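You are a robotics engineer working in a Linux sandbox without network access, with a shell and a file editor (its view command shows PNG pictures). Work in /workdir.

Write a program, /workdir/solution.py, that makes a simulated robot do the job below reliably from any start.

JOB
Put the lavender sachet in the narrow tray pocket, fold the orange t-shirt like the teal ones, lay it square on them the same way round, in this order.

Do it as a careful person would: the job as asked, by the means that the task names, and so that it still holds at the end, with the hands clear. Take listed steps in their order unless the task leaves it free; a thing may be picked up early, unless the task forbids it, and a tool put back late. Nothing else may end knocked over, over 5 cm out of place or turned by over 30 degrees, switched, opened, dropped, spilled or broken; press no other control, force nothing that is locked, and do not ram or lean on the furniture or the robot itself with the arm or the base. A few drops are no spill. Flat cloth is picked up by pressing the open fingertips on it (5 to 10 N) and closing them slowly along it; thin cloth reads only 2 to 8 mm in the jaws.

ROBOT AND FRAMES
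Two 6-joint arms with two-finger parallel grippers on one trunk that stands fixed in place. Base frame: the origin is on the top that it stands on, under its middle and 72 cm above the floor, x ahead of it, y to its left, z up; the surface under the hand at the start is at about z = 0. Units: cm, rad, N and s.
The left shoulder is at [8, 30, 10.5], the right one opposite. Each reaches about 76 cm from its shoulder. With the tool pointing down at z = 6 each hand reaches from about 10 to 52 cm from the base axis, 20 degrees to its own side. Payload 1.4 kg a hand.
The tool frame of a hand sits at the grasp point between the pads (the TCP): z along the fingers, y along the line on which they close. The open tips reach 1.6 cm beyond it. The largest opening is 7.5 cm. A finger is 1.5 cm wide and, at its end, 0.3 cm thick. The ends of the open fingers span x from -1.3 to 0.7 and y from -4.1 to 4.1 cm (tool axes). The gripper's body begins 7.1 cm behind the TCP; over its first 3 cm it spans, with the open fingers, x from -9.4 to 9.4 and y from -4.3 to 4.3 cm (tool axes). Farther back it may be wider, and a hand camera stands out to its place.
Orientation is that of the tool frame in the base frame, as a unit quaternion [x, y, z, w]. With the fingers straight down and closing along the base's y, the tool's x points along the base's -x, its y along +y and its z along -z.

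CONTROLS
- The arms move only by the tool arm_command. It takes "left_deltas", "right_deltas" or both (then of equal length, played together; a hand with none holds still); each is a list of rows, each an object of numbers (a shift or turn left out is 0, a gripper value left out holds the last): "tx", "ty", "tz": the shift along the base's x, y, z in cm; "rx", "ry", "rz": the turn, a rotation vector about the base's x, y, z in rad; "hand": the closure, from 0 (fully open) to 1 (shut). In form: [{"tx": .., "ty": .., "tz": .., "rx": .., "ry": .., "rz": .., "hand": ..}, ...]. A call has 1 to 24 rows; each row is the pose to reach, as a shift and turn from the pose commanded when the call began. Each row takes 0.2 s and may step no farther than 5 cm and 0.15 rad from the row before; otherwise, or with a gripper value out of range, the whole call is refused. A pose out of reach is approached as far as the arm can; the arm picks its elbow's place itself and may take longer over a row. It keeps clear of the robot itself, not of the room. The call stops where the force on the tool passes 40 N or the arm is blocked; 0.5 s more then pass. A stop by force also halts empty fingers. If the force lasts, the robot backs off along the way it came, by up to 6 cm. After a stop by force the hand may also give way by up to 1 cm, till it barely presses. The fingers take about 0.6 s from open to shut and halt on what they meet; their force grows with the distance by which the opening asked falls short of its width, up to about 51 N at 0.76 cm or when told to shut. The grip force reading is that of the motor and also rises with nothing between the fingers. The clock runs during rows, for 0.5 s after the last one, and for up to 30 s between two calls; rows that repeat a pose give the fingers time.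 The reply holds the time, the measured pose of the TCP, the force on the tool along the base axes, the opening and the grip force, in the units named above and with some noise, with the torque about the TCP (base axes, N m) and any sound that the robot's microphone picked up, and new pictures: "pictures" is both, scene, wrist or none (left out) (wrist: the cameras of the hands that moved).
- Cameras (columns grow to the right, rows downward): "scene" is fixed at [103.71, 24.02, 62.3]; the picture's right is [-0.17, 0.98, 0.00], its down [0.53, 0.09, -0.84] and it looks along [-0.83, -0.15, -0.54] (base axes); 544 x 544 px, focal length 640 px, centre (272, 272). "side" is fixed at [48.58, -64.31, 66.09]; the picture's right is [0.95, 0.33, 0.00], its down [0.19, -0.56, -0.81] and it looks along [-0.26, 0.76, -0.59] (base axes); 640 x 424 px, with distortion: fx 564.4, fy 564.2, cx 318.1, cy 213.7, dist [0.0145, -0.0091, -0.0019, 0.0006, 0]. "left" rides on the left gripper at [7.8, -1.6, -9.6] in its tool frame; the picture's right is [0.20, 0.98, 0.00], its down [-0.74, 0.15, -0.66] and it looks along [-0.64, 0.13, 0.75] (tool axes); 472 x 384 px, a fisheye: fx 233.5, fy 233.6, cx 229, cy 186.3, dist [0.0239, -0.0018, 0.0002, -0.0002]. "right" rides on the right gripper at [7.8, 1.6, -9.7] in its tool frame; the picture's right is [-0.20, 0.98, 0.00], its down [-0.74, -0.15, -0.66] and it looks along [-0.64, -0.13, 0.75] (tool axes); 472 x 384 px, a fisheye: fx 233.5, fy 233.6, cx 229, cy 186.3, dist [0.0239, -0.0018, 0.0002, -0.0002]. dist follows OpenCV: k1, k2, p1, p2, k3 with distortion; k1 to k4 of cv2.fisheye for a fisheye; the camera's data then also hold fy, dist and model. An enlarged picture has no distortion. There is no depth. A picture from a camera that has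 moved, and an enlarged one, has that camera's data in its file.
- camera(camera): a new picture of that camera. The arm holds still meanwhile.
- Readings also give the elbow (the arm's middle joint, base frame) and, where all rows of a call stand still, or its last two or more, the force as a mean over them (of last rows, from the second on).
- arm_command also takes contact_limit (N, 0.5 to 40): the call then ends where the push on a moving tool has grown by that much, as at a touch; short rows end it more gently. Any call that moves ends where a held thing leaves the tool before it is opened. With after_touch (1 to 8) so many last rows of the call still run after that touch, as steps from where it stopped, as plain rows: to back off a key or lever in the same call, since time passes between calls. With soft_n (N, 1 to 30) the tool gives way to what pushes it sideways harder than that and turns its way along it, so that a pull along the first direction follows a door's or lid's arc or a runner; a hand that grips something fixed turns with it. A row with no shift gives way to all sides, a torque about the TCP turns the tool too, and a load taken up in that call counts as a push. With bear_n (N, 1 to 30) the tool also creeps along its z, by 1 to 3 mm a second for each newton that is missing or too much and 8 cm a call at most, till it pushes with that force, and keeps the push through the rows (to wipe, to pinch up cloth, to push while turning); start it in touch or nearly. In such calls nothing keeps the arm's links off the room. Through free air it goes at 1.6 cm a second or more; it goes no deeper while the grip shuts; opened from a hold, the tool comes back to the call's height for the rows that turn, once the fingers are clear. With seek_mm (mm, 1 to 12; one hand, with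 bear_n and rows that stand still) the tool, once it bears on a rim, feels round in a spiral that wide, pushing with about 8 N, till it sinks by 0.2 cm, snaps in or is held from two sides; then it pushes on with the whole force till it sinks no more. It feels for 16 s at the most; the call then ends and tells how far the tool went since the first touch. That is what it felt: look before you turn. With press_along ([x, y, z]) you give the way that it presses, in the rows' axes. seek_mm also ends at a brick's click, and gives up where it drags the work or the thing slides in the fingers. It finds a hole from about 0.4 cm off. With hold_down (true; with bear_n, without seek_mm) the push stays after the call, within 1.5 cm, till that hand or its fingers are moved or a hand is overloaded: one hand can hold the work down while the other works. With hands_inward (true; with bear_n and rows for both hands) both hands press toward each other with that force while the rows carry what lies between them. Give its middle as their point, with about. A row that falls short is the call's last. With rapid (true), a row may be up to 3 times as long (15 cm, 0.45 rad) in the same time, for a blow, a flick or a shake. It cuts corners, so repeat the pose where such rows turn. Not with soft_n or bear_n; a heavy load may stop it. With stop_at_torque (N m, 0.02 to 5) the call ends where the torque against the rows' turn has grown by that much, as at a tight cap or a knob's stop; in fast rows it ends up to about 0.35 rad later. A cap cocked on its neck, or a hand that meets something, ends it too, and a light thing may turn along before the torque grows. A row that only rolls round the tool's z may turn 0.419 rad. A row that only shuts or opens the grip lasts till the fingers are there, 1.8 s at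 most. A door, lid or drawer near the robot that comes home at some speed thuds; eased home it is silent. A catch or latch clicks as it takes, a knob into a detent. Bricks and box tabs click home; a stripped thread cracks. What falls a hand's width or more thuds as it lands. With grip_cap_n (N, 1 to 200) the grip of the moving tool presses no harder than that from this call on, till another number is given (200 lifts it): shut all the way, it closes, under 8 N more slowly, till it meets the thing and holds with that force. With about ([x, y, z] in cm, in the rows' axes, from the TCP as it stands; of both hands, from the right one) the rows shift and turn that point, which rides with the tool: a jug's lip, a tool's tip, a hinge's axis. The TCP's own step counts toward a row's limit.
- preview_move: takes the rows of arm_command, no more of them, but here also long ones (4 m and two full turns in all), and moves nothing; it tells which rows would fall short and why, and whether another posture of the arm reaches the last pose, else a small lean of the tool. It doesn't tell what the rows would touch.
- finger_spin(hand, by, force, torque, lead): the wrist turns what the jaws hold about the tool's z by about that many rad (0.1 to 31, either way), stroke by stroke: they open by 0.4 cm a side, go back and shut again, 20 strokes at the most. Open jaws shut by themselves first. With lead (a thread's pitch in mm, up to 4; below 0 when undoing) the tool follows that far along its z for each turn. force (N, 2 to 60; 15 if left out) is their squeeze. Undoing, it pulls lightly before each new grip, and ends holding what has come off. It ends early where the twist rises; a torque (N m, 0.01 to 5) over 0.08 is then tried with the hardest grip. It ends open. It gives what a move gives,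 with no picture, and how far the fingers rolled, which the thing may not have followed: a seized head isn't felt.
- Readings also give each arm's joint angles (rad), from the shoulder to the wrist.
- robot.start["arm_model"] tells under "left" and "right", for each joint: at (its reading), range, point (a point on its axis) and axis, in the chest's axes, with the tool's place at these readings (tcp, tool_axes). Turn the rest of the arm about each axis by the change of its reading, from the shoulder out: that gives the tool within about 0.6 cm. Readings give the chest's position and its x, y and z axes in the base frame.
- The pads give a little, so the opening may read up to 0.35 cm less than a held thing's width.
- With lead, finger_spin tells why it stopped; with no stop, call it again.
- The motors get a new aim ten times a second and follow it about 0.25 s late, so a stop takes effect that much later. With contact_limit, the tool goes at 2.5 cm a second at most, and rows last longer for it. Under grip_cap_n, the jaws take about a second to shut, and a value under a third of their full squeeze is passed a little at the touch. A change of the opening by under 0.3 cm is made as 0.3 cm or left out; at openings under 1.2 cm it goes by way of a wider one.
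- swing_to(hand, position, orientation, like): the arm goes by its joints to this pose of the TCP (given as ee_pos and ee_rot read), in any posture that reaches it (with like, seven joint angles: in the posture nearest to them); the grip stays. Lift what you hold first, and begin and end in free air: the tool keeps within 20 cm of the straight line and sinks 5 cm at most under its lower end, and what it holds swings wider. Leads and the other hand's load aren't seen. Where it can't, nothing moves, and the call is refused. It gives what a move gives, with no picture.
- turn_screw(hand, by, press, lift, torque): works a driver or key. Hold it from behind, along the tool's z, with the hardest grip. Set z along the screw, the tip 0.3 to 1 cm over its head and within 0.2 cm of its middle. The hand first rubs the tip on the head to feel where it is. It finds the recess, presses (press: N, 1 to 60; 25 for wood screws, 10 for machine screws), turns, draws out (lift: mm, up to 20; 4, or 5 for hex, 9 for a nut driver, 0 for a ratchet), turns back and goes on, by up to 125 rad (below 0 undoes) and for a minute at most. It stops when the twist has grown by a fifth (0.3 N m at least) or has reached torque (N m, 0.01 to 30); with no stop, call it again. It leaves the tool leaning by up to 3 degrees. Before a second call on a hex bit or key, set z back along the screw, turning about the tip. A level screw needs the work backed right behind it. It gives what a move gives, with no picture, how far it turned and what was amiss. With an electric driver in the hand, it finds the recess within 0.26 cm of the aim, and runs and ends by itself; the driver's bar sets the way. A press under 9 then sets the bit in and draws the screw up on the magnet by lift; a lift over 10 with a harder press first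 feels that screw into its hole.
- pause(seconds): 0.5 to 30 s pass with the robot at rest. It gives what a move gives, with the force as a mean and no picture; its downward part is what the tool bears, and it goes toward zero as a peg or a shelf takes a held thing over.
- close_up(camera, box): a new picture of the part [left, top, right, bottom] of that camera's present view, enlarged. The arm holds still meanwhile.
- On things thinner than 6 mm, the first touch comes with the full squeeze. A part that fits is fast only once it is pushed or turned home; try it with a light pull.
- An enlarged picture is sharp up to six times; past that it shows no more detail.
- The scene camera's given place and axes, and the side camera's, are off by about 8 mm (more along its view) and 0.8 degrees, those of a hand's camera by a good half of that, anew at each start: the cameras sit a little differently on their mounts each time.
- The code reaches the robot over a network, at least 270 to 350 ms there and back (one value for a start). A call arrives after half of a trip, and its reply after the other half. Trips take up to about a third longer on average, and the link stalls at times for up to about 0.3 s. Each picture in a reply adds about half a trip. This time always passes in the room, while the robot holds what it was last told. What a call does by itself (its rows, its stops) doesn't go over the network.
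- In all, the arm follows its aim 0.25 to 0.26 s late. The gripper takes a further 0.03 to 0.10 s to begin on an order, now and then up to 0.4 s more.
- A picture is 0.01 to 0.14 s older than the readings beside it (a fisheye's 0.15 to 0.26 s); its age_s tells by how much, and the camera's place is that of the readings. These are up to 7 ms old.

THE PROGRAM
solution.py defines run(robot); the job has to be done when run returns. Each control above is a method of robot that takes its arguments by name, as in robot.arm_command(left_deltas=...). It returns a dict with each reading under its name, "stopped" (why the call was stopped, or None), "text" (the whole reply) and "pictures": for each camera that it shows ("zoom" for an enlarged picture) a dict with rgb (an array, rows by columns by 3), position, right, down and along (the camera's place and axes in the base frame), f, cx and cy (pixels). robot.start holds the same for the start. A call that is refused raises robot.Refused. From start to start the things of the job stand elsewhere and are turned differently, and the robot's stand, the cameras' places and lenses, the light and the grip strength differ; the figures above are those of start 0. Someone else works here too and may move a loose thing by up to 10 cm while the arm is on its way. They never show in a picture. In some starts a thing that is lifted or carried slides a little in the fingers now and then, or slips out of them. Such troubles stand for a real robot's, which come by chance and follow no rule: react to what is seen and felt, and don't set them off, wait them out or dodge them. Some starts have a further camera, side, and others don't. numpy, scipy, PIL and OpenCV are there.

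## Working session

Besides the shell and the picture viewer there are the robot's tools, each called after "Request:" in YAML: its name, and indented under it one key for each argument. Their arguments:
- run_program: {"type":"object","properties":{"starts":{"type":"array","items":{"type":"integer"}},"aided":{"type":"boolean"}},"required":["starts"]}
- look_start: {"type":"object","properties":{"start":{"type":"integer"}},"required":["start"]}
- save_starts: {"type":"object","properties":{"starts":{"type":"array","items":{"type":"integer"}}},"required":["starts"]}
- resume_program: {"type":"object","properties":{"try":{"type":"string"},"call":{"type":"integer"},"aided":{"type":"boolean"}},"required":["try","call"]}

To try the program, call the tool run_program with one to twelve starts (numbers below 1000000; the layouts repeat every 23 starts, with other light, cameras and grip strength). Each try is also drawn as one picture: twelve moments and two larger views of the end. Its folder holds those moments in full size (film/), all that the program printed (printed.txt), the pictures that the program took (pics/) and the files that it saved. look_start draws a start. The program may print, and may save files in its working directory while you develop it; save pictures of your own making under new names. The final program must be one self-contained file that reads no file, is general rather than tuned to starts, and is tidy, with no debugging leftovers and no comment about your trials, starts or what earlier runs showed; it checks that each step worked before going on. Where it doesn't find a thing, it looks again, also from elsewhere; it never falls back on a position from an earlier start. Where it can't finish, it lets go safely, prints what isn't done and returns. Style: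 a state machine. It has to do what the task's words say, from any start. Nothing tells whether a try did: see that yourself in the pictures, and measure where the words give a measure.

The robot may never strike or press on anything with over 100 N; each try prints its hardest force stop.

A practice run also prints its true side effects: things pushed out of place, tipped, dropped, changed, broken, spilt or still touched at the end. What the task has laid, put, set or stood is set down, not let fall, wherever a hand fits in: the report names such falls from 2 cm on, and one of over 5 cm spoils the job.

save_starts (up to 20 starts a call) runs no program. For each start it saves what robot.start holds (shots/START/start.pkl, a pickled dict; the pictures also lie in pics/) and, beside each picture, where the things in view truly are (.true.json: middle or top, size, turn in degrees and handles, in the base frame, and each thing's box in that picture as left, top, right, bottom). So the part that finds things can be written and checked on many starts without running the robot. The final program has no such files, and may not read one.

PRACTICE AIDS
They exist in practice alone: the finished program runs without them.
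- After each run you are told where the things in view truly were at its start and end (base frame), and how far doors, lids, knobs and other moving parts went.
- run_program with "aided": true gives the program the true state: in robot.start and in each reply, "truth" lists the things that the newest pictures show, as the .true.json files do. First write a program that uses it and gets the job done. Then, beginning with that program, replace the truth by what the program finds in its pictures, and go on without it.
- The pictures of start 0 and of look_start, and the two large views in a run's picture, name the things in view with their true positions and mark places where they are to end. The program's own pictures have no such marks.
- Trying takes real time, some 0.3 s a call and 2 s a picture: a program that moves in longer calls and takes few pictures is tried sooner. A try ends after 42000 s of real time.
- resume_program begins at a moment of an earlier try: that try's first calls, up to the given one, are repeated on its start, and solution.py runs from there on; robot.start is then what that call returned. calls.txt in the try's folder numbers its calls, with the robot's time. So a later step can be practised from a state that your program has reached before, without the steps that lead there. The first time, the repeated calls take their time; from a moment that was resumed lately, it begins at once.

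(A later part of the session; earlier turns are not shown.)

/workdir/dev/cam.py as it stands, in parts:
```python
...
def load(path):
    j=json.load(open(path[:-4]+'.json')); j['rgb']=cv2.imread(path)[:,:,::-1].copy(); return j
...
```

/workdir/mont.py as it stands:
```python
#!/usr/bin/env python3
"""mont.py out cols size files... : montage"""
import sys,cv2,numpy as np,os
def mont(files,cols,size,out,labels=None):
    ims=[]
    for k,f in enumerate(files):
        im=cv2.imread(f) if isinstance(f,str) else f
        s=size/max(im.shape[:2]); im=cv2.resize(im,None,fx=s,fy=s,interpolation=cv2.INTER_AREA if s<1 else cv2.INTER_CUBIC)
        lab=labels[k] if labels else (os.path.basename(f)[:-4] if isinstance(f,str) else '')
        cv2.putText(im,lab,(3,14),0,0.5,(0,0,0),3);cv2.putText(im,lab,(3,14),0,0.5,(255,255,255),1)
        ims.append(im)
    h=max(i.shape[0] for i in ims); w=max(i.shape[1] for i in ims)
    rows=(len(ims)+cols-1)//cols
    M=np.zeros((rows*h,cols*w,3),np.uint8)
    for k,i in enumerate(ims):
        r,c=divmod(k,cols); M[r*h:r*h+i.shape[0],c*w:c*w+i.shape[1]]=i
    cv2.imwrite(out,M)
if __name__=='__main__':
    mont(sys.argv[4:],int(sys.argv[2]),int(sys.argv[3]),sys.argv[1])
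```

View /tmp/a.png

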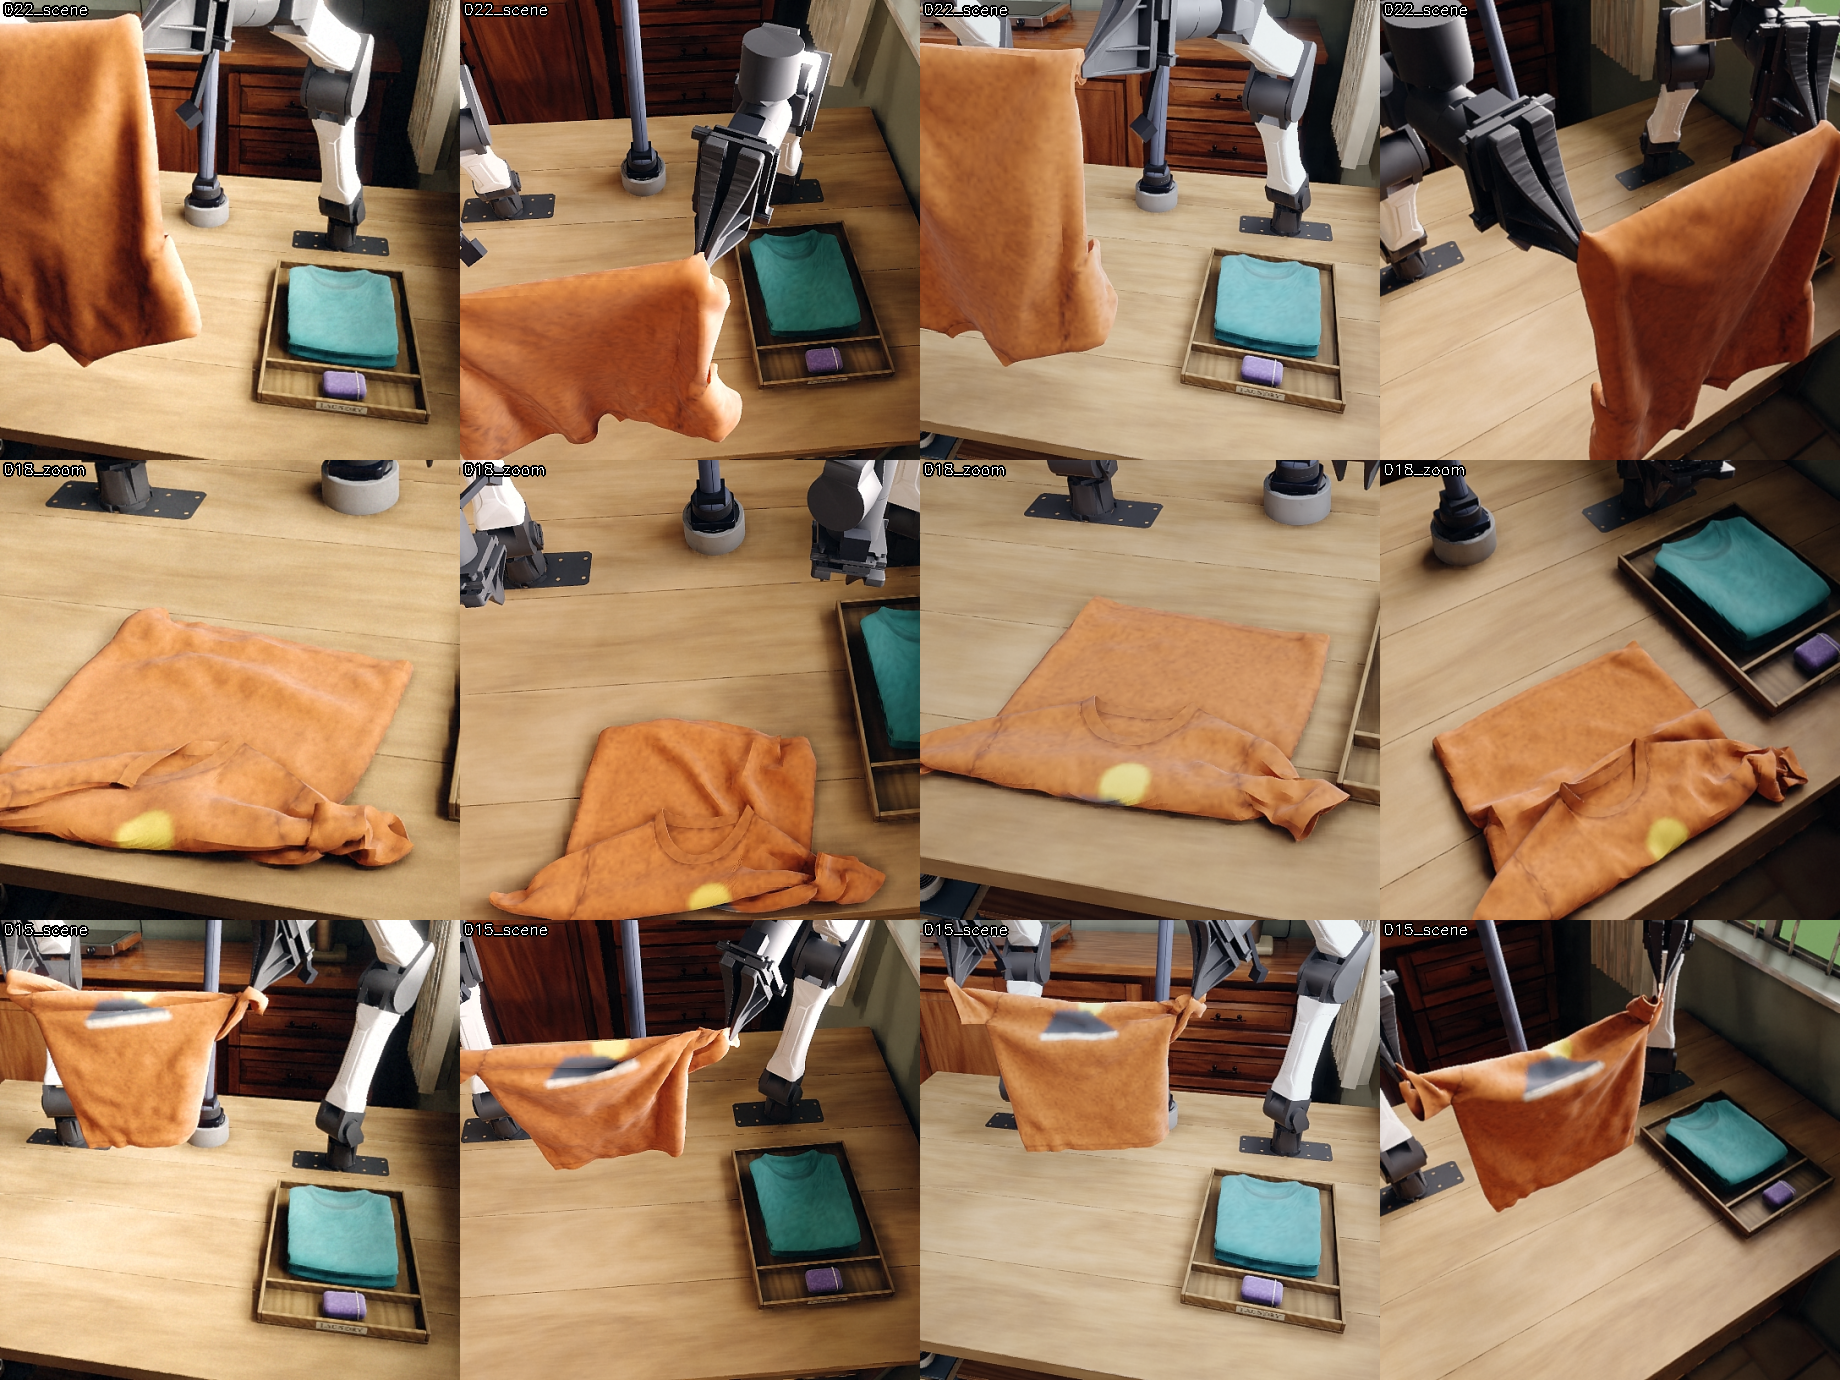

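```bash
cd /workdir; for n in 3 20; do head -6 runs/010_start$n/log.txt | cut -c1-250; tail -12 runs/010_start$n/printed.txt | cut -c1-400; done; python - <<'E'
import json,glob
for n in (3,20):
    for f in sorted(glob.glob(f'/workdir/runs/010_start{n}/pics/00[0-6]_*.json')):
        j=json.load(open(f)); print(n,f[-18:],list(j.keys())[:12])
E
python mont.py /tmp/a.png 4 420 runs/010_start3/pics/000_scene.png runs/010_start3/pics/001_scene.png runs/010_start3/pics/001_left.png runs/010_start3/pics/006_scene.png runs/010_start20/pics/000_scene.png runs/010_start20/pics/001_scene.png runs/010_start20/pics/001_left.png runs/010_start20/pics/006_scene.png
```

```text
variant collar open twohand anchored 1
[3.1 real 10] l cmd[48.7 11.8 10. ] at[48.72, 12.16, 10.33] Fz-2.0 w7.51 
[5.2 real 6] l cmd[48.7 11.8  2.4] at[48.82, 11.97, 4.04] Fz8.1 w7.51 
[10.6 real 15] l cmd[48.7 11.8  2.4] at[48.97, 11.81, 3.17] Fz-0.3 w0.0 
[14.3 real 8] l cmd[46.7 31.2  2.9] at[46.91, 31.12, 3.67] Fz2.6 w0.0 
[18.3 real 10] l cmd[27.  15.8 22. ] at[27.55, 15.69, 21.79] Fz1.3 w4.86 
trouble stopped in row 1 (left hand): the arm was blocked (hand on the other arm); the commanded pose is now the measured one
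variant collar side twohand anchored 1
[2.7 real 9] l cmd[50.1 20.9 10. ] at[50.11, 21.1, 10.21] Fz-4.7 w7.5 
[4.9 real 6] l cmd[50.1 20.9  2.4] at[50.31, 20.92, 3.79] Fz7.8 w7.5 
[10.8 real 18] l cmd[50.1 20.9  2.4] at[50.06, 20.25, 3.64] Fz2.7 w0.0 
[14.4 real 8] l cmd[45.3 39.5  2.9] at[45.61, 39.4, 3.62] Fz2.0 w0.0 
[18.5 real 13] l cmd[27. 24. 22.] at[27.43, 23.82, 22.05] Fz1.6 w4.93 
trouble right cannot reach [27.61173904 43.50395172  7.72336753]
3 pics/000_left.json ['position', 'right', 'down', 'along', 'f', 'cx', 'cy', 'fy', 'dist', 'model', 'age_s']
3 ics/000_right.json ['position', 'right', 'down', 'along', 'f', 'cx', 'cy', 'fy', 'dist', 'model', 'age_s']
3 ics/000_scene.json ['position', 'right', 'down', 'along', 'f', 'cx', 'cy', 'age_s']
3 pics/000_side.json ['position', 'right', 'down', 'along', 'f', 'cx', 'cy', 'fy', 'dist', 'model', 'age_s']
3 pics/001_left.json ['position', 'right', 'down', 'along', 'f', 'cx', 'cy', 'fy', 'dist', 'model', 'age_s']
3 ics/001_scene.json ['position', 'right', 'down', 'along', 'f', 'cx', 'cy', 'age_s']
3 ics/006_scene.json ['position', 'right', 'down', 'along', 'f', 'cx', 'cy', 'age_s']
20 pics/000_left.json ['position', 'right', 'down', 'along', 'f', 'cx', 'cy', 'fy', 'dist', 'model', 'age_s']
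20 ics/000_right.json ['position', 'right', 'down', 'along', 'f', 'cx', 'cy', 'fy', 'dist', 'model', 'age_s']
20 ics/000_scene.json ['position', 'right', 'down', 'along', 'f', 'cx', 'cy', 'age_s']
20 pics/000_side.json ['position', 'right', 'down', 'along', 'f', 'cx', 'cy', 'fy', 'dist', 'model', 'age_s']
20 pics/001_left.json ['position', 'right', 'down', 'along', 'f', 'cx', 'cy', 'fy', 'dist', 'model', 'age_s']
20 ics/001_scene.json ['position', 'right', 'down', 'along', 'f', 'cx', 'cy', 'age_s']
20 ics/006_scene.json ['position', 'right', 'down', 'along', 'f', 'cx', 'cy', 'age_s']
```

View /tmp/a.png

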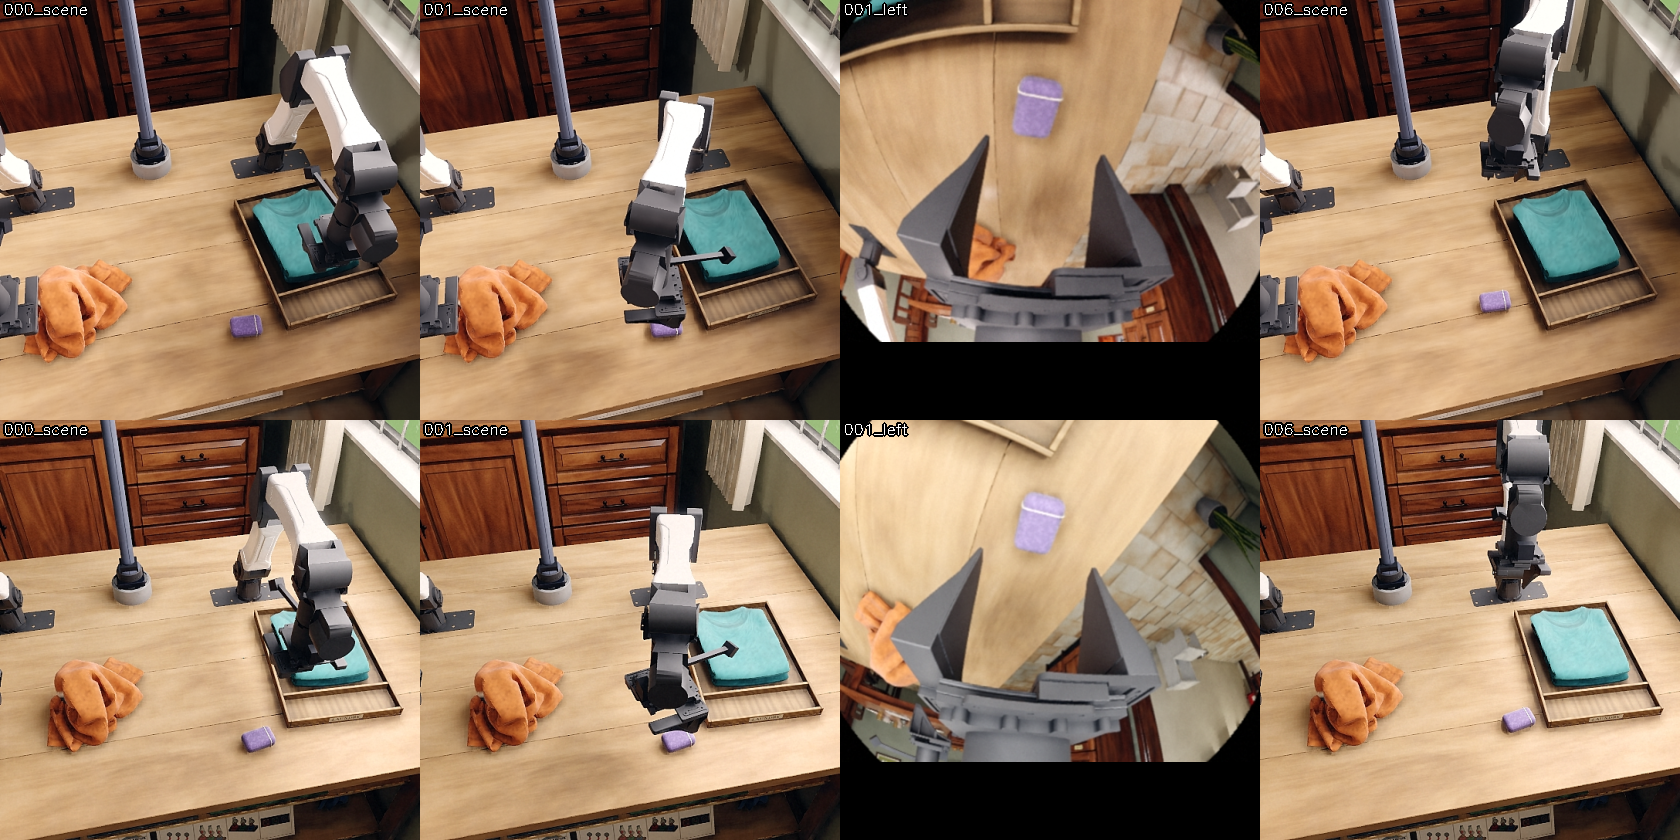

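```bash
cd /workdir; ls runs/007_start0; grep -n "preview" -A6 runs/007_start0/solution.py | head -60; head -c 1500 runs/007_start0/printed.txt; head -c 1200 runs/007_start0/calls.txt
```

```text
calls.txt
film
film.png
pics
printed.txt
probe.pkl
solution.py
159:        try: t=robot.preview_move(**{h+'_deltas':rows(h,ps) for h,ps in poses.items()})['text']
160-        except robot.Refused as e: t='refused '+str(e)
161-        rec.append((poses,t))
162-    if start_no()==0:
163-      for z in (2,8,20,35,45):
164-        for az in (0.0,0.9):
165-          for rel in (-1.8,-1.2,-0.6,0,0.6,1.2,1.8):
1 0.2 s preview_move
2 0.6 s preview_move
3 1.0 s preview_move
4 1.4 s preview_move
5 1.8 s preview_move
6 2.2 s preview_move
7 2.7 s preview_move
8 3.1 s preview_move
9 3.5 s preview_move
10 4.0 s preview_move
11 4.3 s preview_move
12 4.7 s preview_move
13 5.1 s preview_move
14 5.5 s preview_move
15 5.9 s preview_move
16 6.3 s preview_move
17 6.7 s preview_move
18 7.0 s preview_move
19 7.5 s preview_move
20 7.8 s preview_move
21 8.2 s preview_move
22 8.7 s preview_move
23 9.1 s preview_move
24 9.6 s preview_move
25 9.9 s preview_move
26 10.3 s preview_move
27 10.8 s preview_move
28 11.2 s preview_move
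29 11.6 s preview_move
30 12.0 s preview_move
31 12.4 s preview_move
32 12.9 s preview_move
33 13.4 s preview_move
34 13.8 s preview_move
35 14.2 s preview_move
36 14.6 s preview_move
37 15.0 s preview_move
38 15.4 s preview_move
39 15.8 s preview_move
40 16.3 s preview_move
41 16.7 s preview_move
42 17.2 s preview_move
43 17.6 s preview_move
44 18.1 s preview_move
45 18.5 s preview_move
46 18.9 s preview_move
47 19.3 s preview_move
48 19.7 s preview_move
49 20.2 s preview_move
50 20.6 s preview_move
51 21.0 s preview_move
52 21.4 s preview_move
53 21.8 s preview_move
54 22.3 s previ
```

```bash
cd /workdir; sed -n 150,185p runs/007_start0/solution.py; python - <<'E'
import pickle,collections,re
for n in (0,23):
    r=pickle.load(open(f'/workdir/runs/007_start{n}/probe.pkl','rb')); print(len(r))
    seen=set()
    for p,t in r:
        k=re.sub(r'[-\d.]+','#',t)[:90]
        if k not in seen and len(seen)<7: seen.add(k); print(repr(t[:600]))
E
```

```text
    import pickle
    A=Arms(robot); rec=[]; rng=np.random.default_rng(start_no())
    def rows(h,poses):
        p0,R0=A.cmd[h]; out=[]
        for p,R in poses:
            v=Rot.from_matrix(R@R0.T).as_rotvec(); d=p-p0
            out.append({k:float(x) for k,x in zip(('tx','ty','tz','rx','ry','rz'),(*d,*v))})
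        return out
    def ask(poses):
        try: t=robot.preview_move(**{h+'_deltas':rows(h,ps) for h,ps in poses.items()})['text']
        except robot.Refused as e: t='refused '+str(e)
        rec.append((poses,t))
    if start_no()==0:
      for z in (2,8,20,35,45):
        for az in (0.0,0.9):
          for rel in (-1.8,-1.2,-0.6,0,0.6,1.2,1.8):
            if z>10 and abs(rel)>0.7 and az: continue
            ps=[]
            for r in np.linspace(28,5,24):
                p=np.array([6+r*math.cos(az),-30+r*math.sin(az),z]); R=least_tilt('right',p,az+rel)
                if R is None: break
                ps.append((p,R))
            if ps: ask({'right':ps})
    else:
      for k in range(90):
        x=rng.uniform(15,55); yc=rng.uniform(-15,5); z=rng.choice([2,2,10,20,45]); 
        if z==45: x=max(x,25)
        yl=rng.choice([0,0,-0.7,0.7,-1.57]); yr=-rng.choice([0,0,-0.7,0.7,-1.57])
        P={h:[] for h in HANDS}
        for w in np.linspace(29,6,24):
            for h,sg,yw in (('left',1,yl),('right',-1,yr)):
                p=np.array([x,yc+sg*w/2,z]); P[h].append((p,least_tilt(h,p,yw)))
        if all(R is not None for h in HANDS for p,R in P[h]): ask(P)
    pickle.dump(rec,open('probe.pkl','wb'))
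58
"right hand would fall short: row 16, 17, 18, 19, 20, 21, 22, 23, 24 (row 16: the arm would meet the robot's body; short by 0.7 cm and 0.0 rad; no clear posture reaches the last pose from here)"
"right hand would fall short: row 17, 18, 19, 20, 21, 22, 23, 24 (row 17: the arm would meet the robot's body; short by 0.6 cm and 0.0 rad; no clear posture reaches the last pose from here)"
"right hand would fall short: row 21, 22, 23, 24 (row 21: the arm would meet the robot's body; short by 0.9 cm and 0.0 rad; no clear posture reaches the last pose from here)"
"right hand would fall short: row 13, 14, 15, 16, 17, 18, 19, 20, 21, 22, 23, 24 (row 13: the arm would meet the robot's body; short by 0.4 cm and 0.0 rad; no clear posture reaches the last pose from here)"
"right hand would fall short: row 15, 16, 17, 18, 19, 20, 21, 22, 23, 24 (row 15: the arm would meet the robot's body; short by 1.0 cm and 0.0 rad; no clear posture reaches the last pose from here)"
"right hand would fall short: row 17, 18, 19, 20, 21, 22 (row 17: the arm would meet the robot's body; short by 0.6 cm and 0.0 rad; no clear posture reaches the last pose from here)"
"right hand would fall short: row 18, 19, 20, 21, 22, 23, 24 (row 18: the arm would meet the robot's body; short by 0.8 cm and 0.0 rad; no clear posture reaches the last pose from here)"
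90
'left hand would fall short: row 19 (row 19: the arm would meet the other arm; short by 0.3 cm and 0.0 rad; another posture of the arm reaches the last pose)'
'every row is in reach'
'right hand would fall short: row 23 (row 23: the arm would meet the other arm; short by 0.5 cm and 0.0 rad; another posture of the arm reaches the last pose)'
'left hand would fall short: row 1 (row 1: joint 4 at its end (1 is at the shoulder); short by 20.3 cm and 0.663 rad; another posture of the arm reaches the last pose)'
'left hand would fall short: row 21, 22 (row 21: the arm would meet the other arm; short by 0.5 cm and 0.035 rad; another posture of the arm reaches the last pose)'
"right hand would fall short: row 1 (row 1: the arm would meet the robot's body; short by 0.3 cm and 0.0 rad; another posture of the arm reaches the last pose)"
```

```bash
cd /workdir; cat > dev/kin.py <<'E'
import math, time, json, os
import numpy as np, cv2
from scipy.spatial.transform import Rotation as Rot

# Positions of a hand are those of its fingertips, TIP beyond the TCP.
HANDS = ('left', 'right')
SIDE = {'left': 1.0, 'right': -1.0}
OTHER = {'left': 'right', 'right': 'left'}
BASE = {'left': np.array([6.0, 30.0]), 'right': np.array([6.0, -30.0])}
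UPPER, FORE, BEND, WRIST, TOOL_Z, TOOL_X, TIP = 26.4, 25.22, 0.2402, 7.4, 18.23, 4.41, 1.6
DOWN = np.diag([-1.0, 1.0, -1.0])
Q_LOW = np.array([-2.4, -1.45, 0.3, -1.49, -1.45, -2.0])
Q_HIGH = np.array([2.4, 2.0, 2.8, 1.49, 1.45, 2.0])

def wrap(a): return (a + math.pi) % (2 * math.pi) - math.pi
def unit(v): v = np.asarray(v, float); return v / (np.linalg.norm(v) + 1e-9)
def angle(v): return math.atan2(v[1], v[0])
def heading(a): return np.array([math.cos(a), math.sin(a)])
def at(xy, z): return np.array([xy[0], xy[1], z], float)
def azimuth(hand, p): return angle(np.asarray(p[:2]) - BASE[hand])
def turn(v): return cv2.Rodrigues(np.asarray(v, float))[0]
def turn_between(A, B): return Rot.from_matrix(B @ A.T).as_rotvec()
def lean(R, az, t): return turn([t * math.sin(az), -t * math.cos(az), 0.0]) @ R
def tool(yaw, t=0.0, az=None): return lean(turn([0, 0, yaw]) @ DOWN, yaw if az is None else az, t)
def jaw(opening): return 1 - opening / 7.5

def joints(hand, p, R):
    """Joint angles for fingertip poses (any leading shape), and whether the arm can take them."""
    w = p - TOOL_Z * R[..., 2] - TOOL_X * R[..., 0]
    dx, dy, z = w[..., 0] - BASE[hand][0], w[..., 1] - BASE[hand][1], R[..., 2]
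    yaw, radius = np.arctan2(dy, dx), np.hypot(dx, dy)
    c, s = np.cos(yaw), np.sin(yaw)
    side = np.arcsin(np.clip(c * z[..., 1] - s * z[..., 0], -1, 1))
    pitch = (np.arctan2(c * z[..., 0] + s * z[..., 1], z[..., 2]) + 1) % (2 * math.pi) - 1
    r, h = radius - WRIST * np.sin(pitch) - 2.0, w[..., 2] - WRIST * np.cos(pitch) - 10.5
    elbow = np.arccos(np.clip((r * r + h * h - UPPER ** 2 - FORE ** 2) / (2 * UPPER * FORE), -1, 1))
    shoulder = np.arctan2(r, h) - np.arctan2(FORE * np.sin(elbow), UPPER + FORE * np.cos(elbow))
    x0 = np.stack([np.cos(pitch) * c, np.cos(pitch) * s, -np.sin(pitch)], -1)
    roll = np.arctan2(-(x0 * R[..., 1]).sum(-1), (x0 * R[..., 0]).sum(-1))
    q = np.stack([yaw, shoulder, elbow, pitch - shoulder - elbow - BEND, side, roll], -1)
    return q, ((q > Q_LOW) & (q < Q_HIGH)).all(-1) & (radius > 3.0)

def link_frames(hand, p, R):
    """Origin and axes of turret, upper arm, forearm, wrist, knuckle and tool."""
    q = joints(hand, p, R)[0]
    c, s, o = np.cos(q[..., 0]), np.sin(q[..., 0]), np.zeros_like(q[..., 0])
    out, left, up = np.stack([c, s, o], -1), np.stack([-s, c, o], -1), np.stack([o, o, o + 1], -1)
    def pitched(a):
        a = a[..., None]
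        return np.stack([np.cos(a) * out - np.sin(a) * up, left, np.sin(a) * out + np.cos(a) * up], -1)
    F0, F1, F2 = pitched(o), pitched(q[..., 1]), pitched(q[..., 1] + q[..., 2])
    F3 = pitched(q[..., 1] + q[..., 2] + q[..., 3] + BEND)
    F4 = np.stack([F3[..., 0], np.cross(R[..., 2], F3[..., 0]), R[..., 2]], -1)
    p0 = at(BASE[hand], 10.5) + 0 * out
    p1 = p0 + 2 * out
    p2 = p1 + UPPER * F1[..., 2]
    p3 = p2 + FORE * F2[..., 2]
    p4 = p3 + WRIST * F3[..., 2]
    return np.stack([p0, p1, p2, p3, p4, p + 0 * out], -2), np.stack([F0, F1, F2, F3, F4, R + 0 * F0], -3)
E
cat > dev/probe2.py <<'E'

def start_no(): return int(os.getcwd().split('start')[-1].split('_')[0])
def outward(h, p, R):
    az = azimuth(h, p); t = np.arange(0, 2.0, 0.03)
    Rs = Rot.from_rotvec(t[:, None] * [math.sin(az), -math.cos(az), 0]).as_matrix() @ R
    ok = joints(h, p, Rs)[1]
    return Rs[ok.argmax()] if ok.any() else None
def run(robot):
    import pickle
    rng = np.random.default_rng(start_no()); rec = []; st = robot.start
    cmd = {h: (np.array(st[h + '_ee_pos']), Rot.from_quat(st[h + '_ee_rot']).as_matrix()) for h in HANDS}
    def rows(h, poses):
        p0, R0 = cmd[h]
        return [{k: float(x) for k, x in zip(('tx', 'ty', 'tz', 'rx', 'ry', 'rz'), (*(p - TIP * R[:, 2] - p0), *turn_between(R0, R)))} for p, R in poses]
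    def lead(h, p, R):
        p0, R0 = cmd[h]; p0 = p0 + TIP * R0[:, 2]; v = turn_between(R0, R); out = []
        for f in (0.33, 0.66):
            q = p0 + (p - p0) * f + [0, 0, 2]; out.append((q, outward(h, q, turn(v * f) @ R0)))
        return out
    def rand_R(h, p):
        yaw = azimuth(h, p) + rng.uniform(-1.9, 1.9)
        if rng.random() < 0.5: return tool(yaw, rng.uniform(0, 0.8) * (rng.random() < 0.7))
        return tool(yaw, rng.uniform(0, 0.7), rng.uniform(-math.pi, math.pi))
    while len(rec) < 170:
        if len(rec) % 5 < 2:
            h = HANDS[rng.integers(2)]; az = rng.uniform(-1.2, 1.2); z = rng.choice([0, 0, 1.5, 3, 5, 7, 10, 14, 20, 26, 33])
            R = rand_R(h, at(BASE[h] + 14 * heading(az), z)); ps = [at(BASE[h] + r * heading(az), z) for r in np.linspace(24, 6, 22)]
            P = {h: [(p, outward(h, p, R)) for p in ps]}
        else:
            x = rng.uniform(16, 56); yc = rng.uniform(-17, 8) if rng.random() < 0.6 else rng.uniform(8, 40); z = rng.choice([0, 0, 3, 8, 15, 26])
            dx = rng.uniform(-30, 30) * (rng.random() < 0.35); dz = rng.uniform(0, 20) * (rng.random() < 0.2); k = rng.integers(2); P = {}
            for i, h in enumerate(HANDS):
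                ps = [np.array([x + SIDE[h] * dx / 2, yc + SIDE[h] * w / 2, z + dz * (i == k)]) for w in np.linspace(34 - abs(dx) / 3, 2 - abs(dx), 22)]
                R = rand_R(h, ps[12]); P[h] = [(p, outward(h, p, R)) for p in ps]
            if any(np.linalg.norm(p[:2] - BASE[h]) < 15 or p[0] < 12 for h in P for p, _ in P[h]): continue
        n = 22
        for h in P:
            for i, (p, R) in enumerate(P[h]):
                if R is None or (i and np.linalg.norm(turn_between(P[h][i - 1][1], R)) > 0.2): n = min(n, i); break
        if n < 14: continue
        P = {h: lead(h, *P[h][0]) + P[h][:n] for h in P}
        if any(R is None for h in P for _, R in P[h]): continue
        try: t = robot.preview_move(**{h + '_deltas': rows(h, ps) for h, ps in P.items()})['text']
        except robot.Refused as e: t = 'refused ' + str(e)
        rec.append((P, t))
    pickle.dump(rec, open('probe.pkl', 'wb'))
E
cat dev/kin.py dev/probe2.py > solution.py; python - <<'E'
import sys,os,pickle,time; sys.path[:0]=['/workdir']
import solution as S
os.chdir('/tmp'); S.start_no=lambda:0
class R:
    start=pickle.load(open('/workdir/shots/0/start.pkl','rb')); Refused=ValueError
    def preview_move(s,**k): return {'text':''}
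t=time.time(); S.run(R()); print(time.time()-t)
import numpy as np
p=np.array([39.32,29.57,12.35]); Rm=np.array([[-0.9998,-0.0006,0.0202],[-0.0007,1.0,-0.007],[-0.0202,-0.007,-0.9998]]).T
print(S.joints('left',p+1.6*Rm[:,2],Rm)); print(S.link_frames('left',p+1.6*Rm[:,2],Rm)[0].round(1))
E
```

```text
1.3895819187164307
(array([-0.00816857,  0.43230824,  1.06646461,  1.42276325, -0.00716483,
       -0.00872574]), np.True_)
[[ 6.  30.  10.5]
 [ 8.  30.  10.5]
 [19.1 29.9 34.5]
 [44.2 29.7 36.3]
 [44.1 29.7 28.9]
 [39.3 29.6 10.8]]
```

Request:
run_program:
  starts: [0,1,2,3,4,5,6,7,8,9,10,11]
  aided: true

```text
start 0: the program ran to its end; ended at 70 s after 170 calls; force stops 0; side effects: none; picture: runs/011_start0/film.png
truly, at the start (base frame, cm): lavender sachet middle [51.0, 12.0, 1.1], turned 100.0 degrees; narrow tray pocket top [47.3, 30.2, 0.6], turned 91.0 degrees; orange t-shirt middle [28.8, -18.3, 3.2], its own corners (two of the hem, then the upper outer ends) [[36.7, -18.8, 0.1], [29.4, -18.7, 0.1], [25.1, -7.9, 0.1], [33.3, -26.6, 0.1]], the middle of its top edge [20.7, -15.1, 0.5], 21% lying open; folded teal t-shirt middle [30.9, 29.8, 3.7], turned 91.0 degrees; laundry tray middle [34.1, 30.0, 1.2], turned 91.0 degrees; folded teal t-shirt middle [30.6, 30.1, 1.6], turned 90.0 degrees
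truly, at the end (base frame, cm): lavender sachet middle [51.0, 12.0, 1.1], turned 100.0 degrees; narrow tray pocket top [47.3, 30.2, 0.6], turned 91.0 degrees; orange t-shirt middle [28.8, -18.3, 3.2], its own corners (two of the hem, then the upper outer ends) [[36.7, -18.8, 0.1], [29.4, -18.7, 0.1], [25.1, -7.9, 0.1], [33.3, -26.6, 0.1]], the middle of its top edge [20.7, -15.1, 0.5], 21% lying open; folded teal t-shirt middle [30.9, 29.8, 3.7], turned 91.0 degrees; laundry tray middle [34.1, 30.0, 1.2], turned 91.0 degrees; folded teal t-shirt middle [30.6, 30.1, 1.6], turned 90.0 degrees

start 1: the program ran to its end; ended at 57 s after 170 calls; force stops 0; side effects: none; picture: runs/011_start1/film.png
truly, at the start (base frame, cm): lavender sachet middle [50.2, 17.1, 1.1], turned 96.0 degrees; narrow tray pocket top [44.6, 34.4, 0.6], turned 84.0 degrees; orange t-shirt middle [34.2, -14.9, 3.2], its own corners (two of the hem, then the upper outer ends) [[42.0, -13.5, 0.1], [34.9, -15.1, 0.1], [28.2, -5.6, 0.1], [40.5, -21.9, 0.1]], the middle of its top edge [25.6, -13.6, 0.5], 21% lying open; laundry tray middle [31.4, 35.8, 1.2], turned 84.0 degrees; folded teal t-shirt middle [28.3, 35.9, 3.7], turned 84.0 degrees; folded teal t-shirt middle [28.2, 36.8, 1.6], turned 83.0 degrees; bulb guard middle [35.7, -28.3, -32.5], turned 90.0 degrees
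truly, at the end (base frame, cm): lavender sachet middle [50.2, 17.1, 1.1], turned 96.0 degrees; narrow tray pocket top [44.6, 34.4, 0.6], turned 84.0 degrees; orange t-shirt middle [34.2, -14.9, 3.2], its own corners (two of the hem, then the upper outer ends) [[42.0, -13.5, 0.1], [34.9, -15.1, 0.1], [28.2, -5.6, 0.1], [40.5, -21.9, 0.1]], the middle of its top edge [25.6, -13.6, 0.5], 21% lying open; laundry tray middle [31.4, 35.8, 1.2], turned 84.0 degrees; folded teal t-shirt middle [28.3, 35.9, 3.7], turned 84.0 degrees; folded teal t-shirt middle [28.2, 36.8, 1.6], turned 83.0 degrees; bulb guard middle [35.7, -28.3, -32.5], turned 90.0 degrees

start 2: the program ran to its end; ended at 74 s after 170 calls; force stops 0; side effects: none; picture: runs/011_start2/film.png
truly, at the start (base frame, cm): lavender sachet middle [51.3, 0.7, 1.1], turned 85.0 degrees; narrow tray pocket top [47.5, 21.4, 0.6], turned 92.0 degrees; orange t-shirt middle [36.3, -31.3, 3.2], its own corners (two of the hem, then the upper outer ends) [[44.1, -29.8, 0.1], [37.0, -31.5, 0.1], [30.1, -22.1, 0.1], [42.8, -38.2, 0.1]], the middle of its top edge [27.7, -30.1, 0.5], 20% lying open; folded teal t-shirt middle [31.2, 20.6, 3.7], turned 92.0 degrees; laundry tray middle [34.3, 20.9, 1.2], turned 92.0 degrees; folded teal t-shirt middle [30.7, 20.9, 1.6], turned 91.0 degrees
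truly, at the end (base frame, cm): lavender sachet middle [51.3, 0.7, 1.1], turned 85.0 degrees; narrow tray pocket top [47.5, 21.4, 0.6], turned 92.0 degrees; orange t-shirt middle [36.3, -31.3, 3.2], its own corners (two of the hem, then the upper outer ends) [[44.1, -29.8, 0.1], [37.0, -31.5, 0.1], [30.1, -22.1, 0.1], [42.8, -38.2, 0.1]], the middle of its top edge [27.7, -30.1, 0.5], 20% lying open; folded teal t-shirt middle [31.2, 20.6, 3.7], turned 92.0 degrees; laundry tray middle [34.3, 20.9, 1.2], turned 92.0 degrees; folded teal t-shirt middle [30.7, 20.9, 1.6], turned 91.0 degrees

start 3: the program ran to its end; ended at 55 s after 170 calls; force stops 0; side effects: none; picture: runs/011_start3/film.png
truly, at the start (base frame, cm): lavender sachet middle [48.7, 11.8, 1.1], turned 84.0 degrees; narrow tray pocket top [46.7, 31.2, 0.6], turned 94.0 degrees; orange t-shirt middle [37.5, -20.8, 3.2], its own corners (two of the hem, then the upper outer ends) [[45.4, -20.7, 0.1], [38.1, -21.2, 0.1], [33.0, -10.7, 0.1], [42.6, -28.8, 0.1]], the middle of its top edge [29.2, -18.2, 0.5], 20% lying open; folded teal t-shirt middle [30.4, 29.9, 3.7], turned 94.0 degrees; laundry tray middle [33.5, 30.3, 1.2], turned 94.0 degrees; folded teal t-shirt middle [29.9, 30.0, 1.6], turned 93.0 degrees
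truly, at the end (base frame, cm): lavender sachet middle [48.7, 11.8, 1.1], turned 84.0 degrees; narrow tray pocket top [46.7, 31.2, 0.6], turned 94.0 degrees; orange t-shirt middle [37.5, -20.8, 3.2], its own corners (two of the hem, then the upper outer ends) [[45.4, -20.7, 0.1], [38.1, -21.2, 0.1], [33.0, -10.7, 0.1], [42.6, -28.8, 0.1]], the middle of its top edge [29.2, -18.2, 0.5], 20% lying open; folded teal t-shirt middle [30.4, 29.9, 3.7], turned 94.0 degrees; laundry tray middle [33.5, 30.3, 1.2], turned 94.0 degrees; folded teal t-shirt middle [29.9, 30.0, 1.6], turned 93.0 degrees

start 4: the program ran to its end; ended at 54 s after 170 calls; force stops 0; side effects: none; picture: runs/011_start4/film.png
truly, at the start (base frame, cm): lavender sachet middle [48.6, 10.5, 1.1], turned 80.0 degrees; narrow tray pocket top [46.8, 30.7, 0.6], turned 91.0 degrees; orange t-shirt middle [31.5, -18.8, 3.2], its own corners (two of the hem, then the upper outer ends) [[38.9, -21.7, 0.1], [32.0, -19.4, 0.1], [31.2, -7.8, 0.1], [33.3, -28.1, 0.1]], the middle of its top edge [24.9, -13.2, 0.5], 21% lying open; folded teal t-shirt middle [30.5, 30.1, 3.7], turned 92.0 degrees; laundry tray middle [33.6, 30.4, 1.2], turned 91.0 degrees; folded teal t-shirt middle [30.0, 30.4, 1.6], turned 91.0 degrees
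truly, at the end (base frame, cm): lavender sachet middle [48.6, 10.5, 1.1], turned 80.0 degrees; narrow tray pocket top [46.8, 30.7, 0.6], turned 91.0 degrees; orange t-shirt middle [31.5, -18.8, 3.2], its own corners (two of the hem, then the upper outer ends) [[38.9, -21.7, 0.1], [32.0, -19.4, 0.1], [31.2, -7.8, 0.1], [33.3, -28.1, 0.1]], the middle of its top edge [24.9, -13.2, 0.5], 21% lying open; folded teal t-shirt middle [30.5, 30.1, 3.7], turned 92.0 degrees; laundry tray middle [33.6, 30.4, 1.2], turned 91.0 degrees; folded teal t-shirt middle [30.0, 30.4, 1.6], turned 91.0 degrees

start 5: the program ran to its end; ended at 60 s after 170 calls; force stops 0; side effects: none; picture: runs/011_start5/film.png
truly, at the start (base frame, cm): lavender sachet middle [53.4, 8.0, 1.1], turned 92.0 degrees; narrow tray pocket top [49.7, 25.5, 0.6], turned 87.0 degrees; orange t-shirt middle [36.6, -24.0, 3.2], its own corners (two of the hem, then the upper outer ends) [[44.5, -24.0, 0.1], [37.2, -24.4, 0.1], [32.1, -13.9, 0.1], [41.7, -32.0, 0.1]], the middle of its top edge [28.3, -21.3, 0.5], 21% lying open; folded teal t-shirt middle [33.4, 26.1, 3.7], turned 88.0 degrees; laundry tray middle [36.5, 26.2, 1.2], turned 87.0 degrees; folded teal t-shirt middle [33.2, 26.7, 1.6], turned 87.0 degrees
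truly, at the end (base frame, cm): lavender sachet middle [53.4, 8.0, 1.1], turned 92.0 degrees; narrow tray pocket top [49.7, 25.5, 0.6], turned 87.0 degrees; orange t-shirt middle [36.6, -24.0, 3.2], its own corners (two of the hem, then the upper outer ends) [[44.5, -24.0, 0.1], [37.2, -24.4, 0.1], [32.1, -13.9, 0.1], [41.7, -32.0, 0.1]], the middle of its top edge [28.3, -21.3, 0.5], 21% lying open; folded teal t-shirt middle [33.4, 26.1, 3.7], turned 88.0 degrees; laundry tray middle [36.5, 26.2, 1.2], turned 87.0 degrees; folded teal t-shirt middle [33.2, 26.7, 1.6], turned 87.0 degrees

start 6: the program ran to its end; ended at 63 s after 170 calls; force stops 0; side effects: none; picture: runs/011_start6/film.png
truly, at the start (base frame, cm): lavender sachet middle [50.8, 12.0, 1.1], turned 87.0 degrees; narrow tray pocket top [46.4, 30.0, 0.6], turned 89.0 degrees; orange t-shirt middle [30.8, -14.8, 3.2], its own corners (two of the hem, then the upper outer ends) [[38.7, -15.8, 0.1], [31.4, -15.2, 0.1], [27.8, -4.2, 0.1], [34.8, -23.3, 0.1]], the middle of its top edge [23.0, -11.0, 0.5], 20% lying open; folded teal t-shirt middle [30.0, 30.0, 3.7], turned 90.0 degrees; laundry tray middle [33.1, 30.2, 1.2], turned 89.0 degrees; folded teal t-shirt middle [29.8, 30.5, 1.6], turned 89.0 degrees
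truly, at the end (base frame, cm): lavender sachet middle [50.8, 12.0, 1.1], turned 87.0 degrees; narrow tray pocket top [46.4, 30.0, 0.6], turned 89.0 degrees; orange t-shirt middle [30.8, -14.8, 3.2], its own corners (two of the hem, then the upper outer ends) [[38.7, -15.8, 0.1], [31.4, -15.2, 0.1], [27.8, -4.2, 0.1], [34.8, -23.3, 0.1]], the middle of its top edge [23.0, -11.0, 0.5], 20% lying open; folded teal t-shirt middle [30.0, 30.0, 3.7], turned 90.0 degrees; laundry tray middle [33.1, 30.2, 1.2], turned 89.0 degrees; folded teal t-shirt middle [29.8, 30.5, 1.6], turned 89.0 degrees

start 7: the program ran to its end; ended at 66 s after 170 calls; force stops 0; side effects: none; picture: runs/011_start7/film.png
truly, at the start (base frame, cm): lavender sachet middle [48.4, 1.8, 1.1], turned 126.0 degrees; narrow tray pocket top [47.5, 20.7, 0.6], turned 89.0 degrees; orange t-shirt middle [31.1, -24.9, 3.2], its own corners (two of the hem, then the upper outer ends) [[38.8, -22.9, 0.1], [31.8, -25.1, 0.1], [24.3, -16.2, 0.1], [38.0, -31.3, 0.1]], the middle of its top edge [22.4, -24.3, 0.5], 20% lying open; folded teal t-shirt middle [31.2, 20.8, 3.7], turned 89.0 degrees; laundry tray middle [34.3, 20.9, 1.2], turned 89.0 degrees; folded teal t-shirt middle [30.9, 21.3, 1.6], turned 88.0 degrees
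truly, at the end (base frame, cm): lavender sachet middle [48.4, 1.8, 1.1], turned 126.0 degrees; narrow tray pocket top [47.5, 20.7, 0.6], turned 89.0 degrees; orange t-shirt middle [31.1, -24.9, 3.2], its own corners (two of the hem, then the upper outer ends) [[38.8, -22.9, 0.1], [31.8, -25.1, 0.1], [24.3, -16.2, 0.1], [38.0, -31.3, 0.1]], the middle of its top edge [22.4, -24.3, 0.5], 20% lying open; folded teal t-shirt middle [31.2, 20.8, 3.7], turned 89.0 degrees; laundry tray middle [34.3, 20.9, 1.2], turned 89.0 degrees; folded teal t-shirt middle [30.9, 21.3, 1.6], turned 88.0 degrees

start 8: the program ran to its end; ended at 63 s after 170 calls; force stops 0; side effects: none; picture: runs/011_start8/film.png
truly, at the start (base frame, cm): lavender sachet middle [49.2, 10.2, 1.1], turned 106.0 degrees; narrow tray pocket top [46.7, 30.5, 0.6], turned 92.0 degrees; orange t-shirt middle [35.1, -21.3, 3.2], its own corners (two of the hem, then the upper outer ends) [[43.0, -21.9, 0.1], [35.7, -21.7, 0.1], [31.5, -10.8, 0.1], [39.4, -29.7, 0.1]], the middle of its top edge [27.1, -17.9, 0.5], 20% lying open; folded teal t-shirt middle [30.3, 29.8, 3.7], turned 92.0 degrees; laundry tray middle [33.4, 30.1, 1.2], turned 92.0 degrees; folded teal t-shirt middle [29.8, 30.1, 1.6], turned 91.0 degrees
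truly, at the end (base frame, cm): lavender sachet middle [49.2, 10.2, 1.1], turned 106.0 degrees; narrow tray pocket top [46.7, 30.5, 0.6], turned 92.0 degrees; orange t-shirt middle [35.1, -21.3, 3.2], its own corners (two of the hem, then the upper outer ends) [[43.0, -21.9, 0.1], [35.7, -21.7, 0.1], [31.5, -10.8, 0.1], [39.4, -29.7, 0.1]], the middle of its top edge [27.1, -17.9, 0.5], 20% lying open; folded teal t-shirt middle [30.3, 29.8, 3.7], turned 92.0 degrees; laundry tray middle [33.4, 30.1, 1.2], turned 92.0 degrees; folded teal t-shirt middle [29.8, 30.1, 1.6], turned 91.0 degrees

start 9: the program ran to its end; ended at 53 s after 170 calls; force stops 0; side effects: none; picture: runs/011_start9/film.png
truly, at the start (base frame, cm): lavender sachet middle [50.7, 0.3, 1.1], turned 107.0 degrees; narrow tray pocket top [47.2, 19.0, 0.6], turned 90.0 degrees; orange t-shirt middle [28.9, -26.2, 3.2], its own corners (two of the hem, then the upper outer ends) [[36.6, -27.9, 0.1], [29.4, -26.7, 0.1], [26.8, -15.4, 0.1], [32.1, -35.1, 0.1]], the middle of its top edge [21.4, -21.8, 0.5], 21% lying open; folded teal t-shirt middle [30.9, 18.8, 3.7], turned 90.0 degrees; laundry tray middle [34.0, 19.0, 1.2], turned 90.0 degrees; folded teal t-shirt middle [30.6, 19.2, 1.6], turned 89.0 degrees
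truly, at the end (base frame, cm): lavender sachet middle [50.7, 0.3, 1.1], turned 107.0 degrees; narrow tray pocket top [47.2, 19.0, 0.6], turned 90.0 degrees; orange t-shirt middle [28.9, -26.2, 3.2], its own corners (two of the hem, then the upper outer ends) [[36.6, -27.9, 0.1], [29.4, -26.7, 0.1], [26.8, -15.4, 0.1], [32.1, -35.1, 0.1]], the middle of its top edge [21.4, -21.8, 0.5], 21% lying open; folded teal t-shirt middle [30.9, 18.8, 3.7], turned 90.0 degrees; laundry tray middle [34.0, 19.0, 1.2], turned 90.0 degrees; folded teal t-shirt middle [30.6, 19.2, 1.6], turned 89.0 degrees

start 10: the program ran to its end; ended at 75 s after 170 calls; force stops 0; side effects: none; picture: runs/011_start10/film.png
truly, at the start (base frame, cm): lavender sachet middle [53.1, 7.5, 1.1], turned 98.0 degrees; narrow tray pocket top [49.9, 24.5, 0.6], turned 87.0 degrees; orange t-shirt middle [32.9, -22.5, 3.2], its own corners (two of the hem, then the upper outer ends) [[40.8, -21.9, 0.1], [33.6, -22.9, 0.1], [27.7, -12.8, 0.1], [38.6, -30.1, 0.1]], the middle of its top edge [24.5, -20.5, 0.5], 21% lying open; folded teal t-shirt middle [33.5, 25.1, 3.7], turned 88.0 degrees; laundry tray middle [36.6, 25.2, 1.2], turned 87.0 degrees; folded teal t-shirt middle [33.3, 25.7, 1.6], turned 87.0 degrees
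truly, at the end (base frame, cm): lavender sachet middle [53.1, 7.5, 1.1], turned 98.0 degrees; narrow tray pocket top [49.9, 24.5, 0.6], turned 87.0 degrees; orange t-shirt middle [32.9, -22.5, 3.2], its own corners (two of the hem, then the upper outer ends) [[40.8, -21.9, 0.1], [33.6, -22.9, 0.1], [27.7, -12.8, 0.1], [38.6, -30.1, 0.1]], the middle of its top edge [24.5, -20.5, 0.5], 21% lying open; folded teal t-shirt middle [33.5, 25.1, 3.7], turned 88.0 degrees; laundry tray middle [36.6, 25.2, 1.2], turned 87.0 degrees; folded teal t-shirt middle [33.3, 25.7, 1.6], turned 87.0 degrees

start 11: the program ran to its end; ended at 61 s after 170 calls; force stops 0; side effects: none; picture: runs/011_start11/film.png
truly, at the start (base frame, cm): lavender sachet middle [51.2, 10.9, 1.1], turned 106.0 degrees; narrow tray pocket top [45.9, 29.4, 0.6], turned 89.0 degrees; orange t-shirt middle [39.3, -13.7, 3.2], its own corners (two of the hem, then the upper outer ends) [[47.2, -13.0, 0.1], [40.0, -14.1, 0.1], [34.0, -4.1, 0.1], [45.2, -21.2, 0.1]], the middle of its top edge [30.9, -11.8, 0.5], 20% lying open; folded teal t-shirt middle [29.5, 29.5, 3.7], turned 89.0 degrees; laundry tray middle [32.7, 29.7, 1.2], turned 89.0 degrees; folded teal t-shirt middle [29.3, 30.0, 1.6], turned 88.0 degrees
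truly, at the end (base frame, cm): lavender sachet middle [51.2, 10.9, 1.1], turned 106.0 degrees; narrow tray pocket top [45.9, 29.4, 0.6], turned 89.0 degrees; orange t-shirt middle [39.3, -13.7, 3.2], its own corners (two of the hem, then the upper outer ends) [[47.2, -13.0, 0.1], [40.0, -14.1, 0.1], [34.0, -4.1, 0.1], [45.2, -21.2, 0.1]], the middle of its top edge [30.9, -11.8, 0.5], 20% lying open; folded teal t-shirt middle [29.5, 29.5, 3.7], turned 89.0 degrees; laundry tray middle [32.7, 29.7, 1.2], turned 89.0 degrees; folded teal t-shirt middle [29.3, 30.0, 1.6], turned 88.0 degrees
```

```bash
cd /workdir; cat > dev/fitcol.py <<'E'
import pickle,glob,re,sys,numpy as np,collections
sys.path.insert(0,'/workdir/dev')
from kin import *
recs=[]
for f in glob.glob('runs/011_start*/probe.pkl'): recs+=pickle.load(open(f,'rb'))
cnt=collections.Counter(); S=[]; D=[]
for P,t in recs:
    m=re.findall(r'\(row (\d+): ([^;]*); short by ([\d.]+) cm and ([\d.]+) rad',t)
    if not m:
        cnt[(len(P),t[:30])]+=1
        if t.startswith('every'): (S if len(P)==1 else D).append((P,None,0))
        continue
    k,why,sh,ang=min(m,key=lambda m:int(m[0])); k=int(k)-1; cnt[(len(P),why[:40],k<3)]+=1
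    if k<3: continue
    if len(P)==1 and 'meet' in why: S.append((P,k,float(sh)))
    if len(P)==2 and 'other arm' in why: D.append((P,k,float(sh)))
for k,v in cnt.most_common(): print(v,k)
pickle.dump((S,D),open('/tmp/col.pkl','wb'))
print(np.percentile([s[2] for s in S if s[1]],[5,25,50,75,95]),np.percentile([s[2] for s in D if s[1]],[5,25,50,75,95]))
E
python dev/fitcol.py
```

```text
770 (2, 'every row is in reach')
672 (1, "the arm would meet the robot's body", False)
420 (2, 'the arm would meet the other arm', False)
140 (1, 'every row is in reach')
20 (2, "the arm would meet the robot's body", True)
10 (2, "the arm would meet the robot's body", False)
4 (1, "the arm would meet the robot's body", True)
2 (2, 'the arm is stretched', False)
2 (2, 'the arm would meet the other arm', True)
[0.3 0.5 0.7 0.9 1.1] [0.3 0.5 0.6 0.8 1.1]
```

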